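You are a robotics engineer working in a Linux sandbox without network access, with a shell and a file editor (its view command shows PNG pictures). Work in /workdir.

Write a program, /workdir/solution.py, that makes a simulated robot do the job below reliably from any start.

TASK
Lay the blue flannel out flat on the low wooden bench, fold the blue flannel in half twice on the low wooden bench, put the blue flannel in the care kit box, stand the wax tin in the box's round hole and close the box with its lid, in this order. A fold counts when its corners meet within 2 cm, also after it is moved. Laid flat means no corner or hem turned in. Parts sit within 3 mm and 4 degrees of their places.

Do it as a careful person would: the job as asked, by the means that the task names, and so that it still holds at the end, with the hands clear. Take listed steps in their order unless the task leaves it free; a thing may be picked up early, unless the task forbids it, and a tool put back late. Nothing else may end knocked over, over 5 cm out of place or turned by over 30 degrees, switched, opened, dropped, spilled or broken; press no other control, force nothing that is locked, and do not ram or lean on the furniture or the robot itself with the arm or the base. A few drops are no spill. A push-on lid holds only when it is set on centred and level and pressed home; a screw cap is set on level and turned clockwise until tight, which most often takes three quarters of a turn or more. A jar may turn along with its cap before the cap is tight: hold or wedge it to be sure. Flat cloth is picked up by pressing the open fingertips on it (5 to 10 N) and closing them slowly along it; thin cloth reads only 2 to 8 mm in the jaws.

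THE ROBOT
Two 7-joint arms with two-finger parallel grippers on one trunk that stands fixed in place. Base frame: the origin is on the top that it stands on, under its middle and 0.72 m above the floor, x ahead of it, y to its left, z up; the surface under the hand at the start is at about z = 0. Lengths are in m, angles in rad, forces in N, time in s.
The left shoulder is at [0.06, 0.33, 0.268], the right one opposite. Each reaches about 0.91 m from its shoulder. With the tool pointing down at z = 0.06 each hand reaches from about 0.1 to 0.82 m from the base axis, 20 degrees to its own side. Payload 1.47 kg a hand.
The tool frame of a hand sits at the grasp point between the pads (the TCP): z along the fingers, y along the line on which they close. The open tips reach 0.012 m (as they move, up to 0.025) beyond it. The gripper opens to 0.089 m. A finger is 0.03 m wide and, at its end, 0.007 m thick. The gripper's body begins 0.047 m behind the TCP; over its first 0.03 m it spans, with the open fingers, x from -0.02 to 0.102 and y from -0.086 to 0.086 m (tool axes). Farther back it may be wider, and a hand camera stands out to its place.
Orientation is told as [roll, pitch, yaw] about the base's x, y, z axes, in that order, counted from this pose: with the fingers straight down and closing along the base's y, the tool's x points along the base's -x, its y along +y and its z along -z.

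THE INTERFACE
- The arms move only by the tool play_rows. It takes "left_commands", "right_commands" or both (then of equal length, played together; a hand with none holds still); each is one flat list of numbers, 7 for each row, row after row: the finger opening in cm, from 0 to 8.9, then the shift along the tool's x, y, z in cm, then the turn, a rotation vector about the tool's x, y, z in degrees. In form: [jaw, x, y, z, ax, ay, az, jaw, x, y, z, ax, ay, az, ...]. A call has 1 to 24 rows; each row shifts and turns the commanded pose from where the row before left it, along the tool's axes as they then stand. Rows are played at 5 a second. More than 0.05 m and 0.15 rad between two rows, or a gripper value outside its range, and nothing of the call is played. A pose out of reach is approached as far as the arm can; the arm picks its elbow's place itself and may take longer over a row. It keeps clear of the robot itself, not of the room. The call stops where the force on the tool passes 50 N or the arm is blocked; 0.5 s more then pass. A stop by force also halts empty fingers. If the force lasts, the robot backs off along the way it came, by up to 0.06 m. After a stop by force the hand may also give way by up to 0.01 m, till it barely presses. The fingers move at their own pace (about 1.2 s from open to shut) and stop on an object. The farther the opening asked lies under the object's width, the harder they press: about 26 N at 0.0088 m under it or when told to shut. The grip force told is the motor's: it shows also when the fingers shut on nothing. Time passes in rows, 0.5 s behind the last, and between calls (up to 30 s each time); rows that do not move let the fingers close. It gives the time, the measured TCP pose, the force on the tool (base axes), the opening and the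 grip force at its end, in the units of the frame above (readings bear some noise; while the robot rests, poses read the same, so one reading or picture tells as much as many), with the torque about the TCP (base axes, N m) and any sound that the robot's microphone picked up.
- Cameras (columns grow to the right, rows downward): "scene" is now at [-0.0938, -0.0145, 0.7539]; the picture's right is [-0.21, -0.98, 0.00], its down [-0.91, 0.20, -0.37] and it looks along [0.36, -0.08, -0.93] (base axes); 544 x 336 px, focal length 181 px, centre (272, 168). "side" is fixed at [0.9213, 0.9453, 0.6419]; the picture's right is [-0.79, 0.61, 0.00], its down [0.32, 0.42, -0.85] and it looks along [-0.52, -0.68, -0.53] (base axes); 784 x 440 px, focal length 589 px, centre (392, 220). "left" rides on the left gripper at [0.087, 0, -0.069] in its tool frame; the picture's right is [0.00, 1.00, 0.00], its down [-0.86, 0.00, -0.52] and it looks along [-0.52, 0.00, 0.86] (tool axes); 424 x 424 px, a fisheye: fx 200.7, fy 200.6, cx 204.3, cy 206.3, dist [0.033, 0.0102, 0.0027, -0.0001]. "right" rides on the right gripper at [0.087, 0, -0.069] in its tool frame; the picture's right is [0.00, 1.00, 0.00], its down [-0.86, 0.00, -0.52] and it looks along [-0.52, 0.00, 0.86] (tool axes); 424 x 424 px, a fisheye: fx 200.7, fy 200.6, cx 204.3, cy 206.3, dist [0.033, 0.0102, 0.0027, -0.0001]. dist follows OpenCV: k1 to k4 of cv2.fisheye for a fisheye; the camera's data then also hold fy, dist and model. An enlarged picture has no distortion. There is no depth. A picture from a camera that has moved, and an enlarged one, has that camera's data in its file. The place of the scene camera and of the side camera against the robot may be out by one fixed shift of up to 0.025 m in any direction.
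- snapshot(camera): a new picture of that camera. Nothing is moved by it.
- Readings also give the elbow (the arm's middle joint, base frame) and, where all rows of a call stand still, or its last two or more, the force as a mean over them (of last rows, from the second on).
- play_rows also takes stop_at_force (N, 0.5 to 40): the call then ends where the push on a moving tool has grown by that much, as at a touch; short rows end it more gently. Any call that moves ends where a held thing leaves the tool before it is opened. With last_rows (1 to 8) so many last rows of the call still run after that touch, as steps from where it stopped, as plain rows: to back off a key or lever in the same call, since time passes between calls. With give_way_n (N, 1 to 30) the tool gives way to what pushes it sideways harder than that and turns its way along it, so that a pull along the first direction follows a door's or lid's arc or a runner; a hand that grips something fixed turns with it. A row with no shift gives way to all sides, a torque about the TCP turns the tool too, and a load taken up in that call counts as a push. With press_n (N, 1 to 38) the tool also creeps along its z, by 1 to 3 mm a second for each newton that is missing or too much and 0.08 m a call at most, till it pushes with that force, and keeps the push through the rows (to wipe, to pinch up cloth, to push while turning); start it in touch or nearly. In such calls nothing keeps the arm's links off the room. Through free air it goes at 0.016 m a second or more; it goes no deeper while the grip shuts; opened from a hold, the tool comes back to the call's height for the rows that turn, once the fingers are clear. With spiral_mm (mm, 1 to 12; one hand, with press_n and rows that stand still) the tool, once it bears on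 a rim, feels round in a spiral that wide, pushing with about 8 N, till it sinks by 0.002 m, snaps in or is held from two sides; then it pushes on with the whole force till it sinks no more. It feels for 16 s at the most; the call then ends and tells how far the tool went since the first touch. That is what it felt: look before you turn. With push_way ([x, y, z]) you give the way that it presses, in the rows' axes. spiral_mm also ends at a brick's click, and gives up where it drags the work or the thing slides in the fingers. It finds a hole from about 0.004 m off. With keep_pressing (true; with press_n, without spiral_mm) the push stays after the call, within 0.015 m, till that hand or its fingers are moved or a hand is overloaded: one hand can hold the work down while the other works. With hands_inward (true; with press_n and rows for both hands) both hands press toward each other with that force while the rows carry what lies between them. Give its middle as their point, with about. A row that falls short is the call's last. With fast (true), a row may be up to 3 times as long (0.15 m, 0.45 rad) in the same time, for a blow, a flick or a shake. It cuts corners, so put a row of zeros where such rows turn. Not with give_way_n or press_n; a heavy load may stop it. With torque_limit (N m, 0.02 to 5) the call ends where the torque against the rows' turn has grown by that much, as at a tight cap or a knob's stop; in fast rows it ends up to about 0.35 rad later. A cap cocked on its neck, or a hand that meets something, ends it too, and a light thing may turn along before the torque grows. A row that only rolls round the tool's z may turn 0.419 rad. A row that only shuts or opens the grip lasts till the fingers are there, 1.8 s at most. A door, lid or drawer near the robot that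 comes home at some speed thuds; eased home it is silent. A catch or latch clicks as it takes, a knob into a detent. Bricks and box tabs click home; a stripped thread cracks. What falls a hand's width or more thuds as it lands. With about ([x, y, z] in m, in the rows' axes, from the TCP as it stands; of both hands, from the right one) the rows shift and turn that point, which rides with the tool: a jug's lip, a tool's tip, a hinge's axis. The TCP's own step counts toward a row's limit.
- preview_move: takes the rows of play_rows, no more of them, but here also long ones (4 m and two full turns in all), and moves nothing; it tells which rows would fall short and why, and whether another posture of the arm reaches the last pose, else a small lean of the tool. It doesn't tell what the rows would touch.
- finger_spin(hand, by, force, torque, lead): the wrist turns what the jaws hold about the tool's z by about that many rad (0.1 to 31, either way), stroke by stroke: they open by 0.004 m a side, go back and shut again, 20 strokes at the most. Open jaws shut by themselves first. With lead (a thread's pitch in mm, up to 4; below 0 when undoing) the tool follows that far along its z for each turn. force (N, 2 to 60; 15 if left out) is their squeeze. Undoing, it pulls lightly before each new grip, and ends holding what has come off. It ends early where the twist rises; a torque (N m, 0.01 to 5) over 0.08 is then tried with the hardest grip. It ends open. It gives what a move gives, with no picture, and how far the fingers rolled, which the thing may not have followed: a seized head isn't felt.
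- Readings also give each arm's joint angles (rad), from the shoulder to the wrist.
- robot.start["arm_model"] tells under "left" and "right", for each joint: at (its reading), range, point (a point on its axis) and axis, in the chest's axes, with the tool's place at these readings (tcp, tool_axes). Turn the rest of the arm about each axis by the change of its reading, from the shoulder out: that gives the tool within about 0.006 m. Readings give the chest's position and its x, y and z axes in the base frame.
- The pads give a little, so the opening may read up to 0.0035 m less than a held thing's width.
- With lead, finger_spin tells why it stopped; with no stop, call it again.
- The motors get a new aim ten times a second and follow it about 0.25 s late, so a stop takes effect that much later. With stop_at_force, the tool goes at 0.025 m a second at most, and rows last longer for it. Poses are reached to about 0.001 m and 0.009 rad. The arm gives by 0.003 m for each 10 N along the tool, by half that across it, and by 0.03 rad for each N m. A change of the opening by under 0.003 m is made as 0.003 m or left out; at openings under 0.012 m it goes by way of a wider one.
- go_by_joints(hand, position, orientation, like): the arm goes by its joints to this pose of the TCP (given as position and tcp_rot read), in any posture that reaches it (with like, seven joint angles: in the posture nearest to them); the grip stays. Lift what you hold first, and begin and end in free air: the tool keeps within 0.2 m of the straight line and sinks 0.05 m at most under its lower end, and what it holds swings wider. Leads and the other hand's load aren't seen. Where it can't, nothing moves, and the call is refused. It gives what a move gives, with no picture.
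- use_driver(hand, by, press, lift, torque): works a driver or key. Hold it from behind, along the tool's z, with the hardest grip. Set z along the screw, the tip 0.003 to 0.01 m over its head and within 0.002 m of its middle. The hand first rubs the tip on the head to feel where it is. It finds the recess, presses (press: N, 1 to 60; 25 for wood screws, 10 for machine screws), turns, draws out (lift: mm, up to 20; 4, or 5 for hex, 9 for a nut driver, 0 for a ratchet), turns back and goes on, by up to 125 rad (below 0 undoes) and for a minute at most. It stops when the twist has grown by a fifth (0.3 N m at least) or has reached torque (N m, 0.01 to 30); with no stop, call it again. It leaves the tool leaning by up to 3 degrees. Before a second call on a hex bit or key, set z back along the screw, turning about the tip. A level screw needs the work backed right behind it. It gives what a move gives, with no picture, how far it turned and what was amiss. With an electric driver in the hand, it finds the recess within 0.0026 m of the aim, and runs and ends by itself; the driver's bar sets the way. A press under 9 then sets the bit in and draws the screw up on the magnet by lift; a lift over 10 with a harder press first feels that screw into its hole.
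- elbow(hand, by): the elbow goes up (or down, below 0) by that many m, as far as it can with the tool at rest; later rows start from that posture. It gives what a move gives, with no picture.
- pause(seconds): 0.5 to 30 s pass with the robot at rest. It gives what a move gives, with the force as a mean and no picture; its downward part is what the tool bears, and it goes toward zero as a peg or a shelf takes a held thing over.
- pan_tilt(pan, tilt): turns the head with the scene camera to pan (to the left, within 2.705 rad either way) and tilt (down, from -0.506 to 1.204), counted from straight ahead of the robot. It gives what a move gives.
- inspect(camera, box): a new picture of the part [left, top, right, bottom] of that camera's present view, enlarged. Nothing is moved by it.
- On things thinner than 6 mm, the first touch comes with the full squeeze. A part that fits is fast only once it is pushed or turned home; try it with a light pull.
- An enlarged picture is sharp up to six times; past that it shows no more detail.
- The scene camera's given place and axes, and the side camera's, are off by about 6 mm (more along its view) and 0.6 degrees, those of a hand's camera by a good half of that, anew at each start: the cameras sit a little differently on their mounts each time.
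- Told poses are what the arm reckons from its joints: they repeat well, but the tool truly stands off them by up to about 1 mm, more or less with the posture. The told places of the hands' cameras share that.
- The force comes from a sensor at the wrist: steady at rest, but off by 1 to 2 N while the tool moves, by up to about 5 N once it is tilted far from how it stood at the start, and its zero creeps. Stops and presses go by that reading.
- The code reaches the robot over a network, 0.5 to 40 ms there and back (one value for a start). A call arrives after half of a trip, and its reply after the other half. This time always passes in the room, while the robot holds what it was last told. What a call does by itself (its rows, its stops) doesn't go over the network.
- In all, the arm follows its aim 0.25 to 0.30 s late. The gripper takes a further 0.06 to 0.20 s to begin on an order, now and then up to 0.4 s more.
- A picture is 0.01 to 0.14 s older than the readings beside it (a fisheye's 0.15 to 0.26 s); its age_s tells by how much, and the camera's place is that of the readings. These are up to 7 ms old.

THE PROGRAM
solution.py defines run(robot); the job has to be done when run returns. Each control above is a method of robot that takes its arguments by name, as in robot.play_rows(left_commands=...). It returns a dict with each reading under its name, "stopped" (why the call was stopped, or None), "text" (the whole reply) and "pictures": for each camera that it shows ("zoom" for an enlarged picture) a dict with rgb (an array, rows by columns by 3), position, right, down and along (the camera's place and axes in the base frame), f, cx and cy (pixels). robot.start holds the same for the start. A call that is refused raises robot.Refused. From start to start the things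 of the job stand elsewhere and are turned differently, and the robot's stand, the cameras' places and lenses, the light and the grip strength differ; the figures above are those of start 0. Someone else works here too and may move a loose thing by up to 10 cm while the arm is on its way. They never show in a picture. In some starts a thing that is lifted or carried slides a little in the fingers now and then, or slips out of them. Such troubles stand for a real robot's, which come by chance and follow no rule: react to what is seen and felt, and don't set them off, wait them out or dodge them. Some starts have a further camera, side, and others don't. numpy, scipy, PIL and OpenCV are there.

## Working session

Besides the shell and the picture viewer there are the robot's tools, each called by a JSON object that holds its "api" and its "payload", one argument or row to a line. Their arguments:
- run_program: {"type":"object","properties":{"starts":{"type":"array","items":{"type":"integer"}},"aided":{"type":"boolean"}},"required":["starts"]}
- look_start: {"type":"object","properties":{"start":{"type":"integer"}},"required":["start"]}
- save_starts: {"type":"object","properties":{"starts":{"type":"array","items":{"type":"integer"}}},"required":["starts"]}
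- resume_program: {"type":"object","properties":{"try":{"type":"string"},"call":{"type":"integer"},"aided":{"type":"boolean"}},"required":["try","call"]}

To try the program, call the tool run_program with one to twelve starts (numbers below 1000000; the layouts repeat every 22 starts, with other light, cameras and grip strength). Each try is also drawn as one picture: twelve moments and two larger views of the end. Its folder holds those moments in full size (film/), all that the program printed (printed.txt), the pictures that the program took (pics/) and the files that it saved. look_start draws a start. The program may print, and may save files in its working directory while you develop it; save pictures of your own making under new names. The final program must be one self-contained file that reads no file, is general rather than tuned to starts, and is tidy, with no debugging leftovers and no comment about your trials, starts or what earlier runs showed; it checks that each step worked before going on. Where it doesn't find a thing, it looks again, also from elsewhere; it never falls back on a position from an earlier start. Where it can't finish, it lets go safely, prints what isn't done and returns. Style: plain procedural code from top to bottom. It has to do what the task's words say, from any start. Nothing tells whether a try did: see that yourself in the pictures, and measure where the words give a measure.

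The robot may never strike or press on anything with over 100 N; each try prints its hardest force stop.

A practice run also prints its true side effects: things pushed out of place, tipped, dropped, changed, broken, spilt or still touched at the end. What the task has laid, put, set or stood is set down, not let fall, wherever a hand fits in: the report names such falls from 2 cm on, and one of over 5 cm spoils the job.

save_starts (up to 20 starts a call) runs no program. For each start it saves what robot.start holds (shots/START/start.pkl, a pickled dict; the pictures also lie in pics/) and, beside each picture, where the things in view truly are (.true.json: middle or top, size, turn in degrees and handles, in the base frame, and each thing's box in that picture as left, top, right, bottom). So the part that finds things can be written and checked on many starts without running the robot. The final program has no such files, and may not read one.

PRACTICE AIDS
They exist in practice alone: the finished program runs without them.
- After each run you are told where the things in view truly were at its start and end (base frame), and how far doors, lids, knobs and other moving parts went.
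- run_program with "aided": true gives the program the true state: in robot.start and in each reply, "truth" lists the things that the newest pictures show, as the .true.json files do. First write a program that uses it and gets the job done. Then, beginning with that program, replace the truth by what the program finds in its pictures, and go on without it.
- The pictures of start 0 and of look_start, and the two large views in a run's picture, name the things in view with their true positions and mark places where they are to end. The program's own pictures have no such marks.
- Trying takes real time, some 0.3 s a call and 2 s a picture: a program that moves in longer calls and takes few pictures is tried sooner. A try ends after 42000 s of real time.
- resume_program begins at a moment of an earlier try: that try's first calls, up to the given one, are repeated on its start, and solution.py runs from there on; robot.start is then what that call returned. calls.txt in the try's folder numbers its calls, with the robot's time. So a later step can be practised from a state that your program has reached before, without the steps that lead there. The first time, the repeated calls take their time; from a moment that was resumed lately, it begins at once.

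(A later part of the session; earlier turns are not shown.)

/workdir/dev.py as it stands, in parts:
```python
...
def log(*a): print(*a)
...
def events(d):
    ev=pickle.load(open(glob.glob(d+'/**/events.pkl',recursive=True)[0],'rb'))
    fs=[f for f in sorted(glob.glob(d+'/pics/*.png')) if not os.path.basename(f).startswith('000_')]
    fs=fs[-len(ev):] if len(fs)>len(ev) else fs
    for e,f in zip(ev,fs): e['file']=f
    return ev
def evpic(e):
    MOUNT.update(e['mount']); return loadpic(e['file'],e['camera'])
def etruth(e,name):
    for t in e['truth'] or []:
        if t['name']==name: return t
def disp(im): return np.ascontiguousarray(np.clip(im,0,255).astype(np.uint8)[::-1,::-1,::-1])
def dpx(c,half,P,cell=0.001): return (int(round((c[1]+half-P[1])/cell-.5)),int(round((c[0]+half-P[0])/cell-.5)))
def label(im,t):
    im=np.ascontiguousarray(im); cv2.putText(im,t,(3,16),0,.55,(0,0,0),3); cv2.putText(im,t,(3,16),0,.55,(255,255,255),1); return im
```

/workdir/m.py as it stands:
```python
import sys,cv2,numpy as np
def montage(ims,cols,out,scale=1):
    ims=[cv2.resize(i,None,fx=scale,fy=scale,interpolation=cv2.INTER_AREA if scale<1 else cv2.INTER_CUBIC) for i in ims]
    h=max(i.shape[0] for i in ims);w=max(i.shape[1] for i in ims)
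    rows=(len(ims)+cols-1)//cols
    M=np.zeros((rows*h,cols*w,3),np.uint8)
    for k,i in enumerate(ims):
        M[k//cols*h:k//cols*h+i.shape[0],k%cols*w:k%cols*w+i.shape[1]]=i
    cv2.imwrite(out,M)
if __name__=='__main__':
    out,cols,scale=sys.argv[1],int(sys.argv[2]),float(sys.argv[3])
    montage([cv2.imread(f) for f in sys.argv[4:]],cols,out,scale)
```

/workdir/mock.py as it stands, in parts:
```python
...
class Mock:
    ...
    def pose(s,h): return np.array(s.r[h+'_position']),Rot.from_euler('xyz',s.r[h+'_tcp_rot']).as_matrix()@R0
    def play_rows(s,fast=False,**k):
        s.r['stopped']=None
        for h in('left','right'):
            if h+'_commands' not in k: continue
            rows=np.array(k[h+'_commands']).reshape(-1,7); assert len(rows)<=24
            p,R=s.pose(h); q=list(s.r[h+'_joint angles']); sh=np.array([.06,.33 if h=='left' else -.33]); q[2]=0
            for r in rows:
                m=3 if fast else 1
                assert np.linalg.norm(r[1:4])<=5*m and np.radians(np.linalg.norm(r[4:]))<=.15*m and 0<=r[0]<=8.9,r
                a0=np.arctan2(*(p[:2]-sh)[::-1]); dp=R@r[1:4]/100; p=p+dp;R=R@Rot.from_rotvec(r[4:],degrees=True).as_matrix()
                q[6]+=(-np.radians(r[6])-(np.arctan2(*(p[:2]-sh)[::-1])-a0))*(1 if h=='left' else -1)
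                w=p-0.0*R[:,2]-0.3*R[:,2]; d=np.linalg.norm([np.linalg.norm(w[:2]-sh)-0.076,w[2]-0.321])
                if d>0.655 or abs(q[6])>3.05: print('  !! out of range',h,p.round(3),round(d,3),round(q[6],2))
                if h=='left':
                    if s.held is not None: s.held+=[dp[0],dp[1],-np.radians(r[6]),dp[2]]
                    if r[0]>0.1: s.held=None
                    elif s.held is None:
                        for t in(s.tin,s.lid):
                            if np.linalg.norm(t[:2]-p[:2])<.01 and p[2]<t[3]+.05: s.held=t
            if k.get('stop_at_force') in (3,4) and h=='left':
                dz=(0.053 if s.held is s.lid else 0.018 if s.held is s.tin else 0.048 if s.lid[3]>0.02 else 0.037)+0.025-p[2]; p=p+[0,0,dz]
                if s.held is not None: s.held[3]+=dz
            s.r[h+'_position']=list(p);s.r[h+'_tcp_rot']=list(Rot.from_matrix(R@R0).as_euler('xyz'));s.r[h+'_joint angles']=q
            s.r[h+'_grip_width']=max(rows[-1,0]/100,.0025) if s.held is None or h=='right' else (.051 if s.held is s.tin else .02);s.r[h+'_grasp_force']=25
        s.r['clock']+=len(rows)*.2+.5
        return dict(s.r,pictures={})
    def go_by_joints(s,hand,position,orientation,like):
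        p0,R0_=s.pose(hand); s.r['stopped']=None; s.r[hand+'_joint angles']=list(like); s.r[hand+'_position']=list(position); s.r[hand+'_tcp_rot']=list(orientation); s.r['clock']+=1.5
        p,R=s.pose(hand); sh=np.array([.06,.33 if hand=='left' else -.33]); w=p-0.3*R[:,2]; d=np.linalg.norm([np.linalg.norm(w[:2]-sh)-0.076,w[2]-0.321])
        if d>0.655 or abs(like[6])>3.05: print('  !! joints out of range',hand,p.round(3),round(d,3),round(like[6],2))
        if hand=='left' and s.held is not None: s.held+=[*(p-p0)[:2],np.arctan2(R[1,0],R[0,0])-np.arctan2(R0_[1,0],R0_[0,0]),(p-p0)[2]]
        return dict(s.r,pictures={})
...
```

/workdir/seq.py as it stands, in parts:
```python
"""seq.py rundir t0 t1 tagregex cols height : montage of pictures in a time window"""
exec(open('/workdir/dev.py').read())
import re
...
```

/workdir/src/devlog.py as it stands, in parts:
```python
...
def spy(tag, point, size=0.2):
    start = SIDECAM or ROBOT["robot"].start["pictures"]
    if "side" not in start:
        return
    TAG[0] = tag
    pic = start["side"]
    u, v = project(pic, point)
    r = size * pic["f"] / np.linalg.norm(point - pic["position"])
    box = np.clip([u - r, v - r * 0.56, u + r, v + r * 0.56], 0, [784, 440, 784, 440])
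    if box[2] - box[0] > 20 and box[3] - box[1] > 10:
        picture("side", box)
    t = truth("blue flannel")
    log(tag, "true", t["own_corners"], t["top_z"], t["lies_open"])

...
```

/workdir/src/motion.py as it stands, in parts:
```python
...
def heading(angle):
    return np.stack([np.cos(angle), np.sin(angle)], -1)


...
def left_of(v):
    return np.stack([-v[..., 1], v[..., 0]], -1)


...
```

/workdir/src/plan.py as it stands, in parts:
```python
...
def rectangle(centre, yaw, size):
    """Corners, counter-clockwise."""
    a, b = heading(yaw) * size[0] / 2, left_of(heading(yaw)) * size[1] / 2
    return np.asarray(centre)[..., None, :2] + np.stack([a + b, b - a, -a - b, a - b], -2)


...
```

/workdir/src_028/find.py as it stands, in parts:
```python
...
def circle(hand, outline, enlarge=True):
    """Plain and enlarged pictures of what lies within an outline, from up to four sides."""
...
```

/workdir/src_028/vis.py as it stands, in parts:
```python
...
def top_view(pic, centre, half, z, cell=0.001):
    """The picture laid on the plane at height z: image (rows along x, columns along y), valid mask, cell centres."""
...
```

View /tmp/a.png

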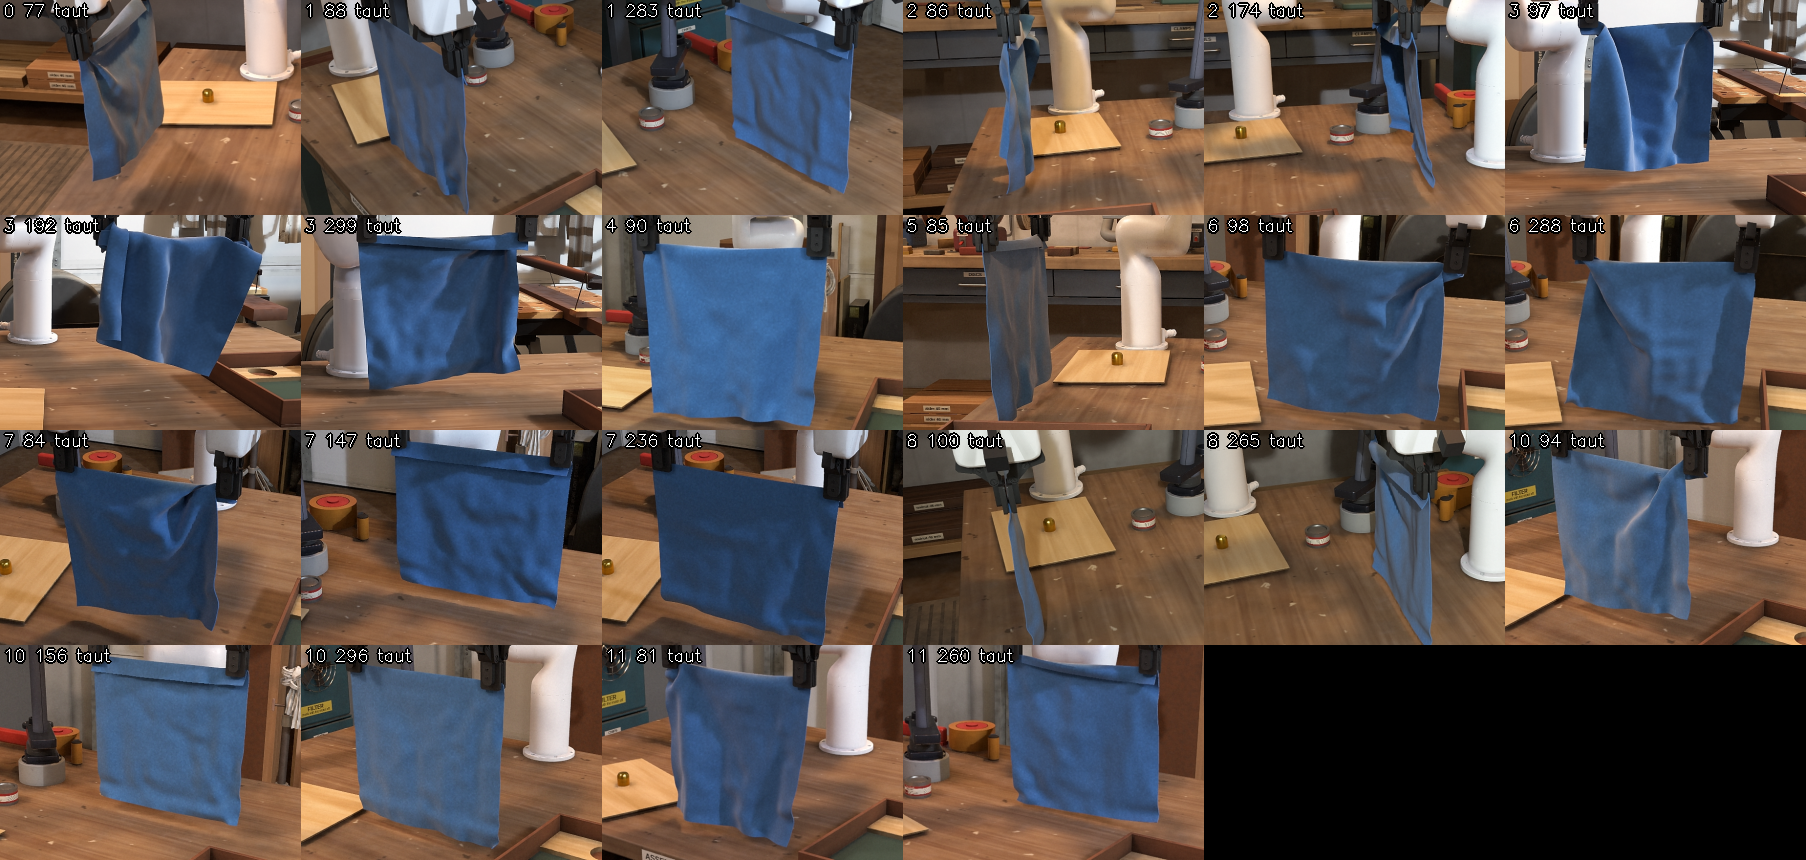

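```bash
cd /workdir && cat > tops.py <<'E'
"""tops.py cols size spec... : top views of the flannel with true corners"""
exec(open('/workdir/dev.py').read())
ims=[]
for spec in sys.argv[3:]:
    d,t0,t1=spec.split(':'); d='runs/'+d.replace('_','_start'); ev=events(d)
    for k,e in enumerate(ev):
        if float(t0)<=e['clock']<=float(t1) and e['tag']=='zoom':
            t=etruth(e,'blue flannel'); oc=np.array(t['own_corners']); pic=evpic(e); half=.225 if t['lies_open']>.6 else .18 if t['lies_open']>.33 else .13; c=np.array(t['centre'][:2])
            im=top_view(pic,c,half,.002)[0]; im=disp(255*(im/np.percentile(im,99.5)).clip(0,1))
            for j,p in enumerate(oc): q=dpx(c,half,p); cv2.circle(im,q,3,(0,0,255),-1); cv2.putText(im,'%d:%d'%(j,p[2]*1000),(min(q[0]+4,len(im)-50),q[1]),0,.6,(0,255,255),2)
            S=int(sys.argv[2]); ims.append(label(cv2.resize(im,(S,S),interpolation=cv2.INTER_AREA),'%s %.0f'%(d[14:],e['clock'])))
montage(ims,int(sys.argv[1]),'/tmp/a.png',1)
E
python3 tops.py 6 300 029_5:95:205 029_8:110:215 029_1:100:125 029_11:95:190; grep -h shape runs/029_start11/log.txt | cut -c1-110
```

```text
[  32.3   128] shape share 0.302 [0.1512 0.1576 0.2104 0.2146] rect 0.176 0.219 gap 0.0669
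[  96.0   810] shape share 0.976 [0.28   0.2861 0.2892 0.2922] rect 0.295 0.297 gap 0.0028
[ 115.9   910] shape share 1.004 [0.2884 0.2956 0.2969 0.2975] rect 0.298 0.299 gap 0.0024
[ 134.3   992] shape share 1.002 [0.2878 0.2939 0.2941 0.2955] rect 0.298 0.298 gap 0.0028
[ 152.5  1089] shape share 1.001 [0.2864 0.2926 0.2943 0.2954] rect 0.298 0.298 gap 0.0027
[ 170.3  1176] shape share 1.000 [0.2867 0.2931 0.2945 0.2956] rect 0.297 0.298 gap 0.0026
[ 188.8  1279] shape share 0.996 [0.2872 0.2894 0.2945 0.295 ] rect 0.297 0.298 gap 0.0029
```

View /tmp/a.png

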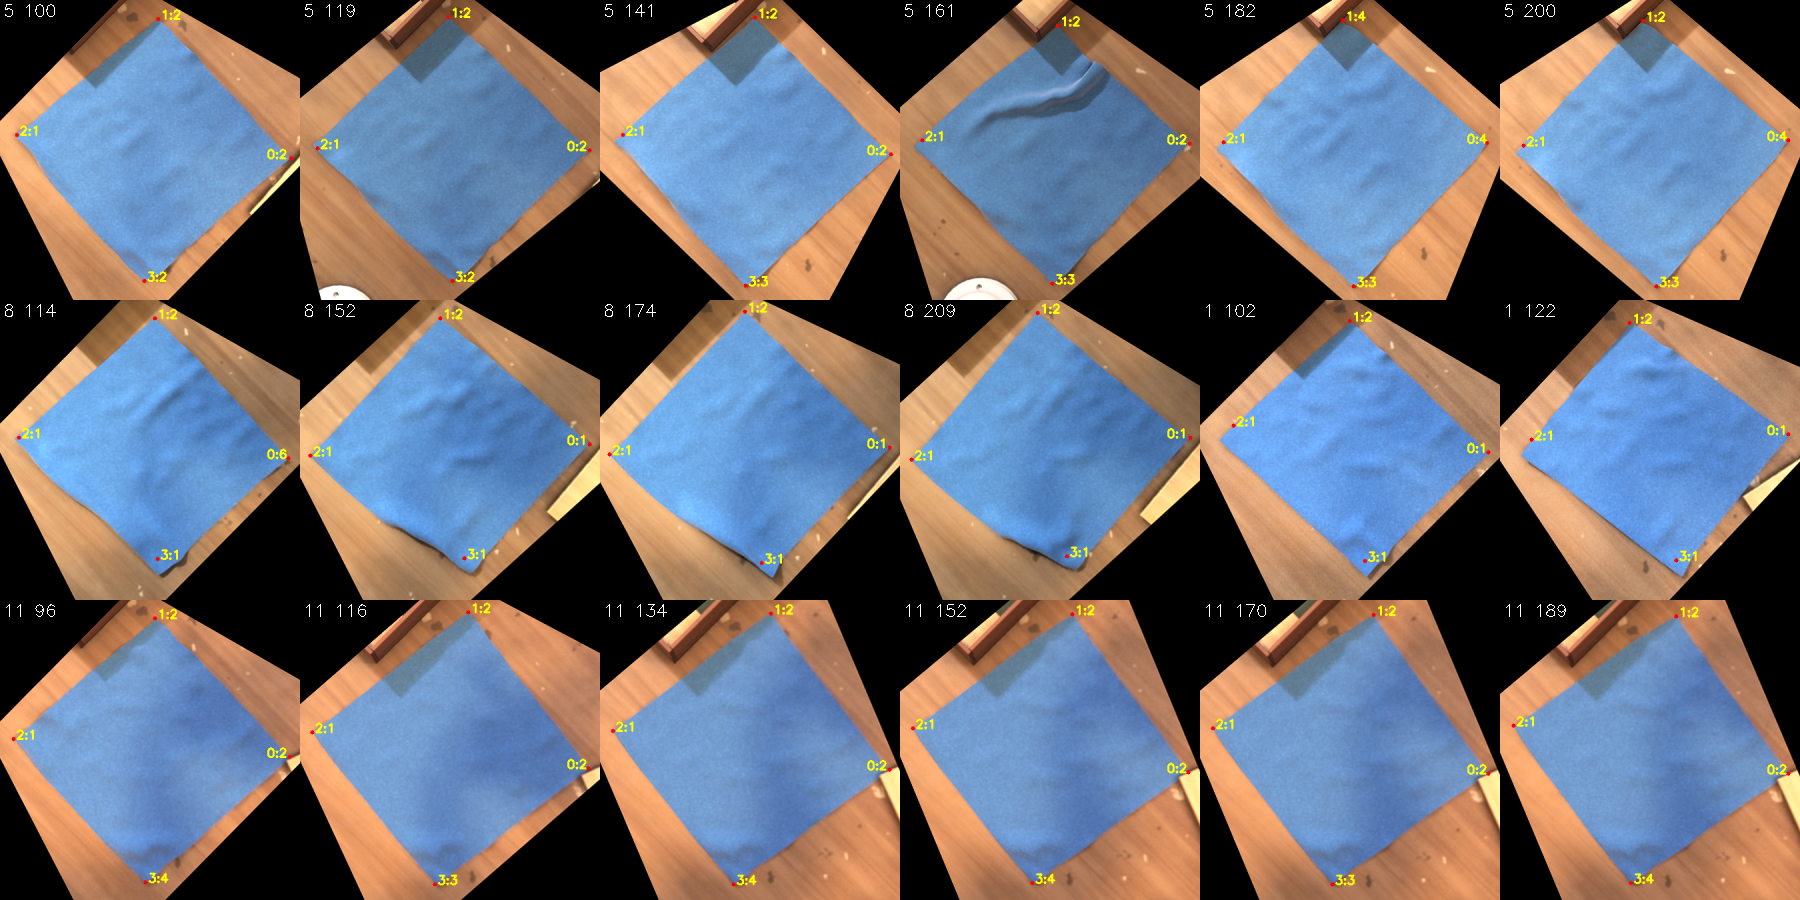

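```bash
cd /workdir && cat > gripv.py <<'E'
"""gripv.py cols spec... : the last close view before each bite, with the fingers drawn"""
exec(open('/workdir/dev.py').read())
import re
ims=[]
for spec in sys.argv[2:]:
    d,t0,t1=spec.split(':'); d='runs/'+d.replace('_','_start'); ev=events(d); groups={}
    for l in open(d+'/log.txt'):
        m=re.match(r'\[ *([\d.]+) +\d+\] bite (\w+) \[([^\]]*)\].* w ([\d.]+)',l)
        if m and float(t0)<=float(m[1])<=float(t1):
            E=[k for k,e in enumerate(ev) if e['tag']=='close' and e['clock']<float(m[1])]
            groups.setdefault(E[-2],[]).append((m[2],np.array(m[3].split(),float),float(m[4])))
    for k,G in groups.items():
        e=ev[k]; t=etruth(e,'blue flannel'); oc=np.array(t['own_corners']); c=np.mean([g[1][:2] for g in G],0)*.6+.4*np.array(t['centre'][:2]); half=.14
        im=top_view(evpic(e),c,half,.003,.0006)[0]; im=disp(255*(im/np.percentile(im,99.5)).clip(0,1))
        for j,p in enumerate(oc): q=dpx(c,half,p,.0006); cv2.circle(im,q,3,(0,0,255),-1); cv2.putText(im,'%d:%d'%(j,p[2]*1000),(q[0]+4,q[1]),0,.5,(0,255,255),1)
        for h,p,w in G:
            for s in(1,-1):
                R=rectangle(p[:2]+s*.0235*left_of(heading(p[3])),p[3],(.03,.007)); cv2.polylines(im,[np.array([dpx(c,half,r,.0006) for r in R])],True,(0,255,0),1)
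        ims.append(label(im,'%s %.0f '%(d[5:8]+d[14:],e['clock'])+' '.join('%s%.1f'%(g[0][0],g[2]*1000) for g in G)))
montage(ims,int(sys.argv[1]),'/tmp/a.png',1)
E
python3 gripv.py 4 029_{0,7,10,2,1,5,11}:0:75 029_6:0:90 029_3:0:90 029_9:0:50
```

```text
(no output)
```

View /tmp/a.png

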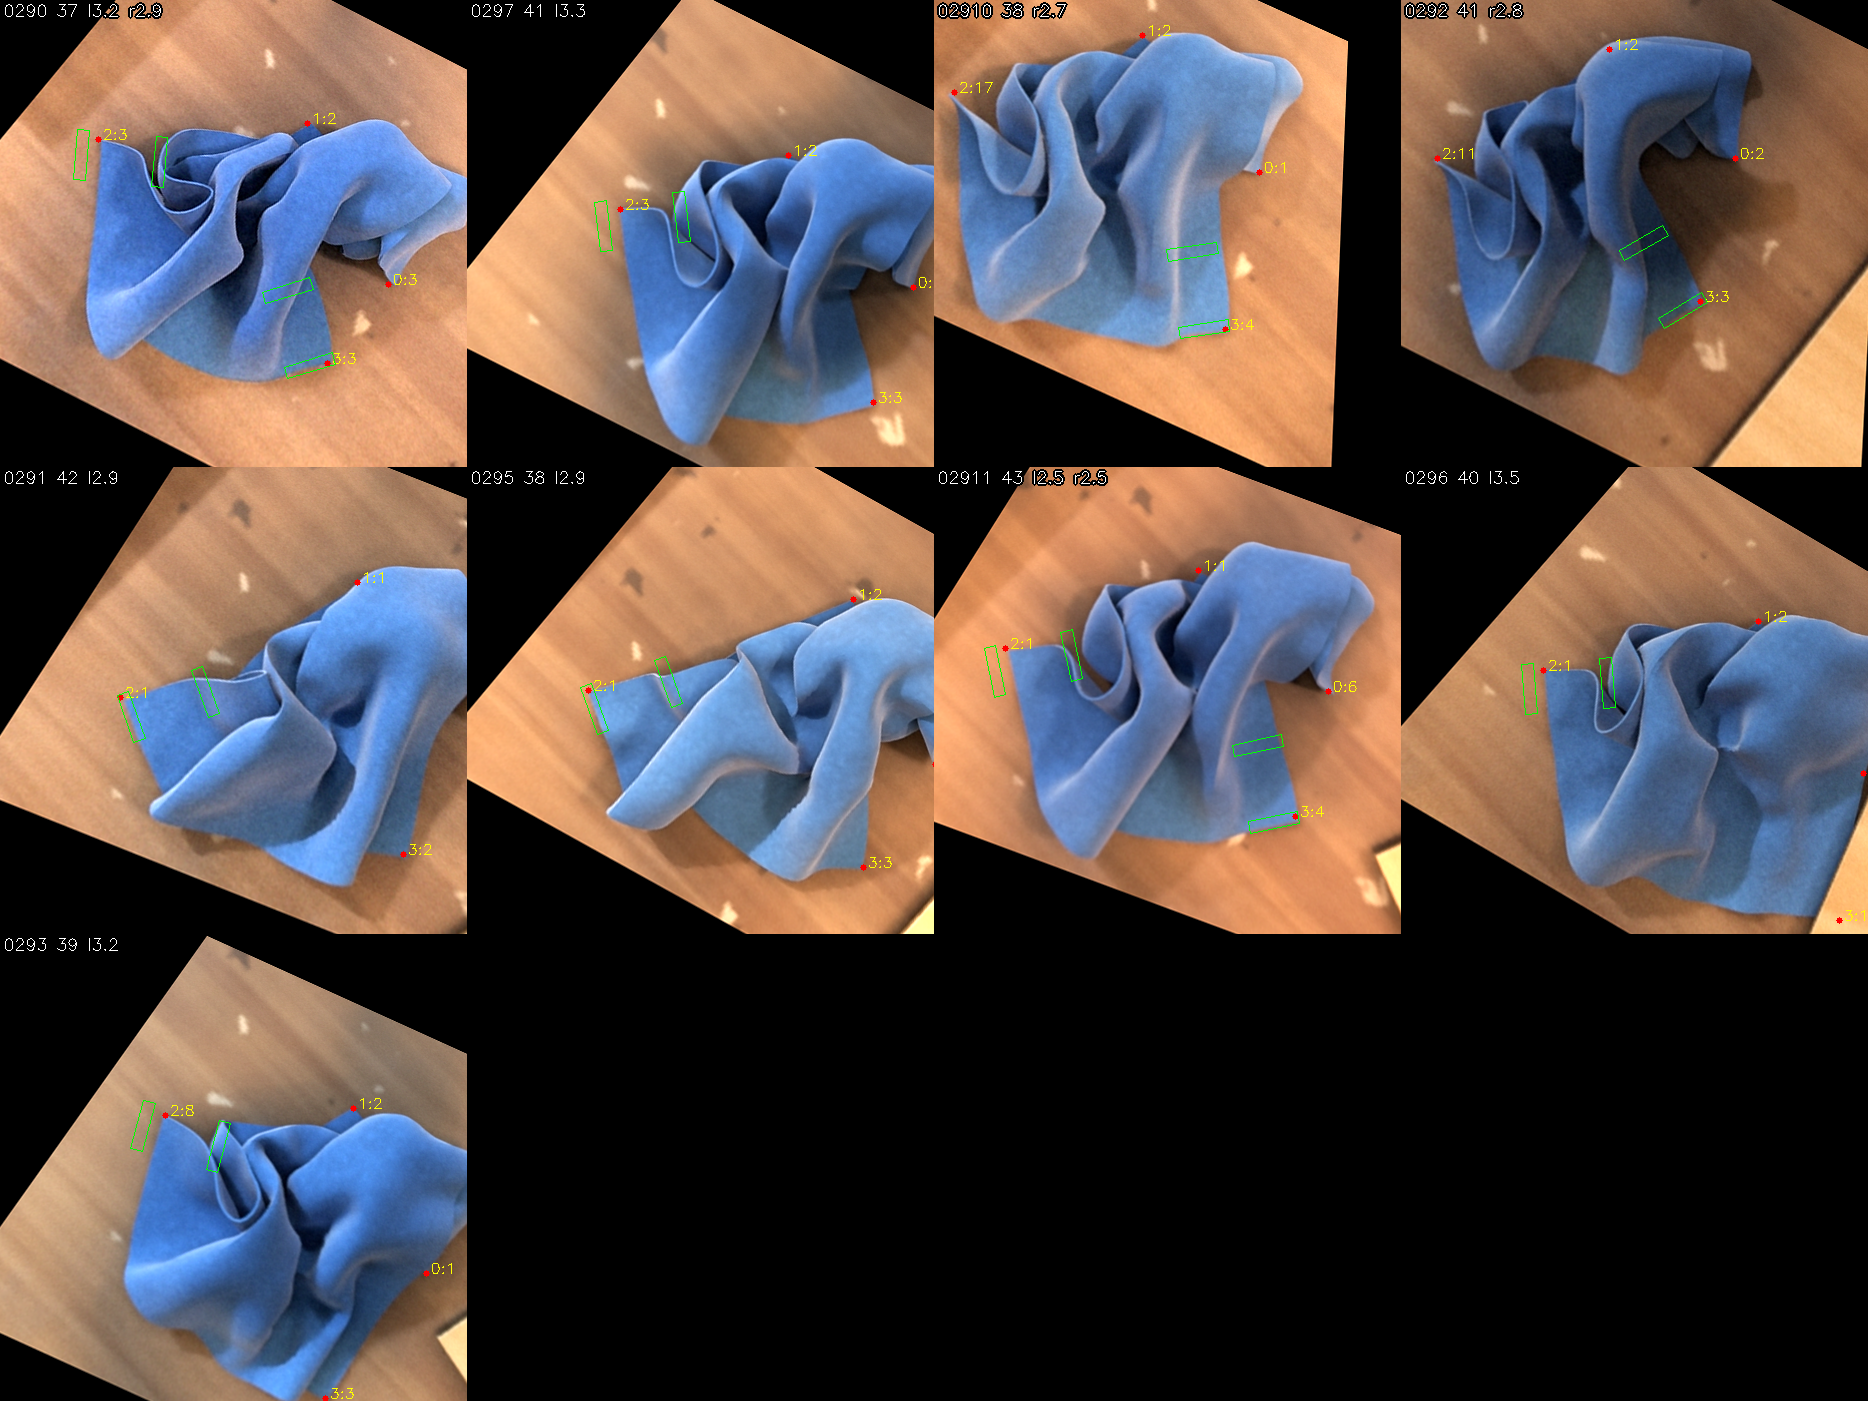

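```bash
cd /workdir && for i in 4 8 5 9; do echo == $i; grep -h -A1 "fell short\|stopped\|refused" runs/029_start$i/log.txt | grep -v "^ \|Trouble\|^--" | cut -c1-330 | head -8; done; sed -n '/^9[0-9]\.\|^1[0-3][0-9]\./p' runs/029_start9/moves.txt | awk '{print}' | sed 's/  */ /g; s/play_rows/p/; s/go_by_joints/J/' | cut -c1-190 | tail -14
```

```text
== 4
[ 116.8  1060] stopped stopped in row 11 (left hand): the arm was blocked; the commanded pose is now the measured one
[ 117.5  1070] stopped stopped in row 2 (left hand): the arm was blocked (arm near the robot's body); the commanded pose is now the measured one
[ 117.5  1070] Traceback (most recent call last):

[ 180.5  1421] stopped stopped in row 11 (left hand): the arm was blocked; the commanded pose is now the measured one
[ 188.8  1463] shape share 0.994 [0.2883 0.294  0.2947 0.2996] rect 0.298 0.302 gap 0.0026
[ 241.8  1912] stopped stopped in row 1 (right hand): the held thing left the tool; the commanded pose is now the measured one
[ 243.7  1930] bite left [ 0.3722  0.1541  0.0159 -0.9554 -0.1997 -0.1472  0.    ] F [0.0, -0.2, -0.2] w 0.0099 28.0 q [-0.07, -0.04, 0.654, 2.812, 0.709, 0.169, 2.086]
== 8
[ 125.4  1146] stopped stopped in row 11 (left hand): the arm was blocked; the commanded pose is now the measured one
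[ 127.4  1157] fell short left [ 0.1769  0.1138  0.1    -2.2519 -0.1691  0.0362  0.04  ] clock: 127.4
left_position: [0.1726, 0.1304, 0.1146]

[ 187.3  1439] fell short left [ 0.1504  0.1001  0.1    -2.3417 -0.0346 -0.0054  0.04  ] clock: 187.3
left_position: [0.1471, 0.1158, 0.1156]

== 5
[ 227.4  1574] refused right [ 0.1343  0.1935  0.1    -2.3444  0.      0.      0.04  ] it found no way there; nothing moved
[ 234.0  1682] fell short right [ 0.1343  0.1935  0.1    -2.3444  0.      0.      0.04  ] clock: 234.0
left_position: [0.3169, 0.3848, 0.0344]

== 9
[ 109.5  1006] fell short left [ 0.5865  0.109   0.275  -3.9579  0.      0.      0.    ] clock: 109.5
left_position: [0.5732, 0.0885, 0.2984]

[ 111.6  1029] stopped stopped in row 2 (left hand): the force on the tool changed by as much as was asked; the commanded pose now lies on the row's line, as far along as the tool got
[ 115.5  1085] stopped stopped in row 5 (right hand): the force on the tool changed by as much as was asked; the commanded pose now lies on the row's line, as far along as the tool got
[ 117.2  1111] Traceback (most recent call last):


95.9 p l [ 0.432 0.116 0.009 -4.538] [ 0.62 0.24 -0.1 2.4 0.04 0.52 -0.9 ] 0.0023 21.6 r [ 0.362 -0.026 0.007 0.028] [ 0.76 0.23 0.03 2.41 -0.02 0.5 -2.37] 0.0403 0.1
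103.8 p l [ 0.432 0.116 0.009 -4.538] [ 0.62 0.24 -0.1 2.4 0.04 0.52 -0.9 ] 0.0023 21.6 r [ 0.363 -0.025 0.001 0.032] [ 0.75 0.25 0.03 2.4 -0.02 0.48 -2.37] 0.0023 5.6
104.9 pause l [ 0.432 0.116 0.009 -4.538] [ 0.62 0.24 -0.1 2.4 0.04 0.52 -0.9 ] 0.0023 21.7 r [ 0.363 -0.025 0.001 0.032] [ 0.75 0.25 0.03 2.4 -0.02 0.48 -2.37] 0.0023 6.2
106.0 pause l [ 0.432 0.116 0.009 -4.538] [ 0.62 0.24 -0.1 2.4 0.04 0.52 -0.9 ] 0.0023 21.5 r [ 0.363 -0.025 0.001 0.032] [ 0.75 0.25 0.03 2.4 -0.02 0.48 -2.37] 0.0023 6.2
107.6 p l [ 0.43 0.108 0.12 -4.527] [ 0.63 -0.01 -0.09 2.31 0. 0.85 -0.85] 0.0023 20.8 r [ 0.364 -0.021 0.117 0.031] [ 0.74 -0. 0.06 2.31 -0. 0.84 -2.38] 0.002 5.3
109.5 p l [ 0.572 0.088 0.273 -4.003] [ 0.53 0.33 -0.14 1.42 0.08 1.41 -0.47] 0.0032 24.4 r [ 0.439 -0.04 0.28 -0.839] [ 0.64 -0.04 0.01 1.88 0.01 1.27 -1.65] 0.0052 28.2
111.6 p l [ 0.569 0.08 0.25 -4.021] [ 0.53 0.33 -0.12 1.48 0.1 1.35 -0.49] 0.0023 20.4 r [ 0.442 -0.038 0.28 -0.841] [ 0.64 -0.04 0.01 1.88 0.01 1.25 -1.65] 0.0017 28.2
115.5 p l [ 0.566 0.078 0.247 -4.024] [ 0.54 0.33 -0.12 1.48 0.1 1.35 -0.48] 0.0023 21.3 r [ 0.444 -0.036 0.212 -0.843] [ 0.63 -0.02 0.02 2.05 0.01 1.04 -1.65] 0.0017 27.9
117.2 J l [ 0.623 0.157 0.29 -3.185] [ 0.34 0.44 -0.08 1.2 0.07 1.53 0.22] 0.002 20.5 r [ 0.444 -0.035 0.211 -0.841] [ 0.63 -0.03 0.02 2.07 0. 1.02 -1.65] 0.0 22.9
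127.7 p l [ 0.621 0.151 0.053 -3.189] [ 0.34 0.58 -0.06 1.68 0.09 0.9 0.19] 0.002 20.5 r [ 0.444 -0.036 0.211 -0.841] [ 0.63 -0.02 0.02 2.07 0. 1.02 -1.65] 0.0 22.7
129.2 p l [ 0.62 0.152 0.052 -3.189] [ 0.34 0.58 -0.06 1.68 0.09 0.9 0.19] 0.022 0.2 r [ 0.444 -0.036 0.211 -0.841] [ 0.63 -0.02 0.02 2.07 0. 1.02 -1.65] 0.0 22.8
132.5 p l [ 0.62 0.151 0.119 -3.19 ] [ 0.37 0.48 -0.07 1.65 0.03 1.02 0.24] 0.022 0.2 r [ 0.444 -0.036 0.211 -0.841] [ 0.63 -0.02 0.02 2.07 0. 1.02 -1.65] 0.0 22.4
135.1 J l [ 0.357 0.474 0.2 -3.187] [-0.44 -0.47 -0.01 2.5 -0. 1.12 -0.49] 0.022 0.1 r [ 0.444 -0.036 0.211 -0.841] [ 0.63 -0.02 0.02 2.07 0. 1.02 -1.65] 0.0 22.7
137.9 J l [ 0.357 0.474 0.2 -3.187] [-0.44 -0.47 -0.01 2.5 -0. 1.12 -0.49] 0.022 0.1 r [ 0.333 -0.516 0.2 -1.252] [-0.5 -0.48 -0.09 2.5 -0.04 1.12 -2.45] 0.0 22.9
```

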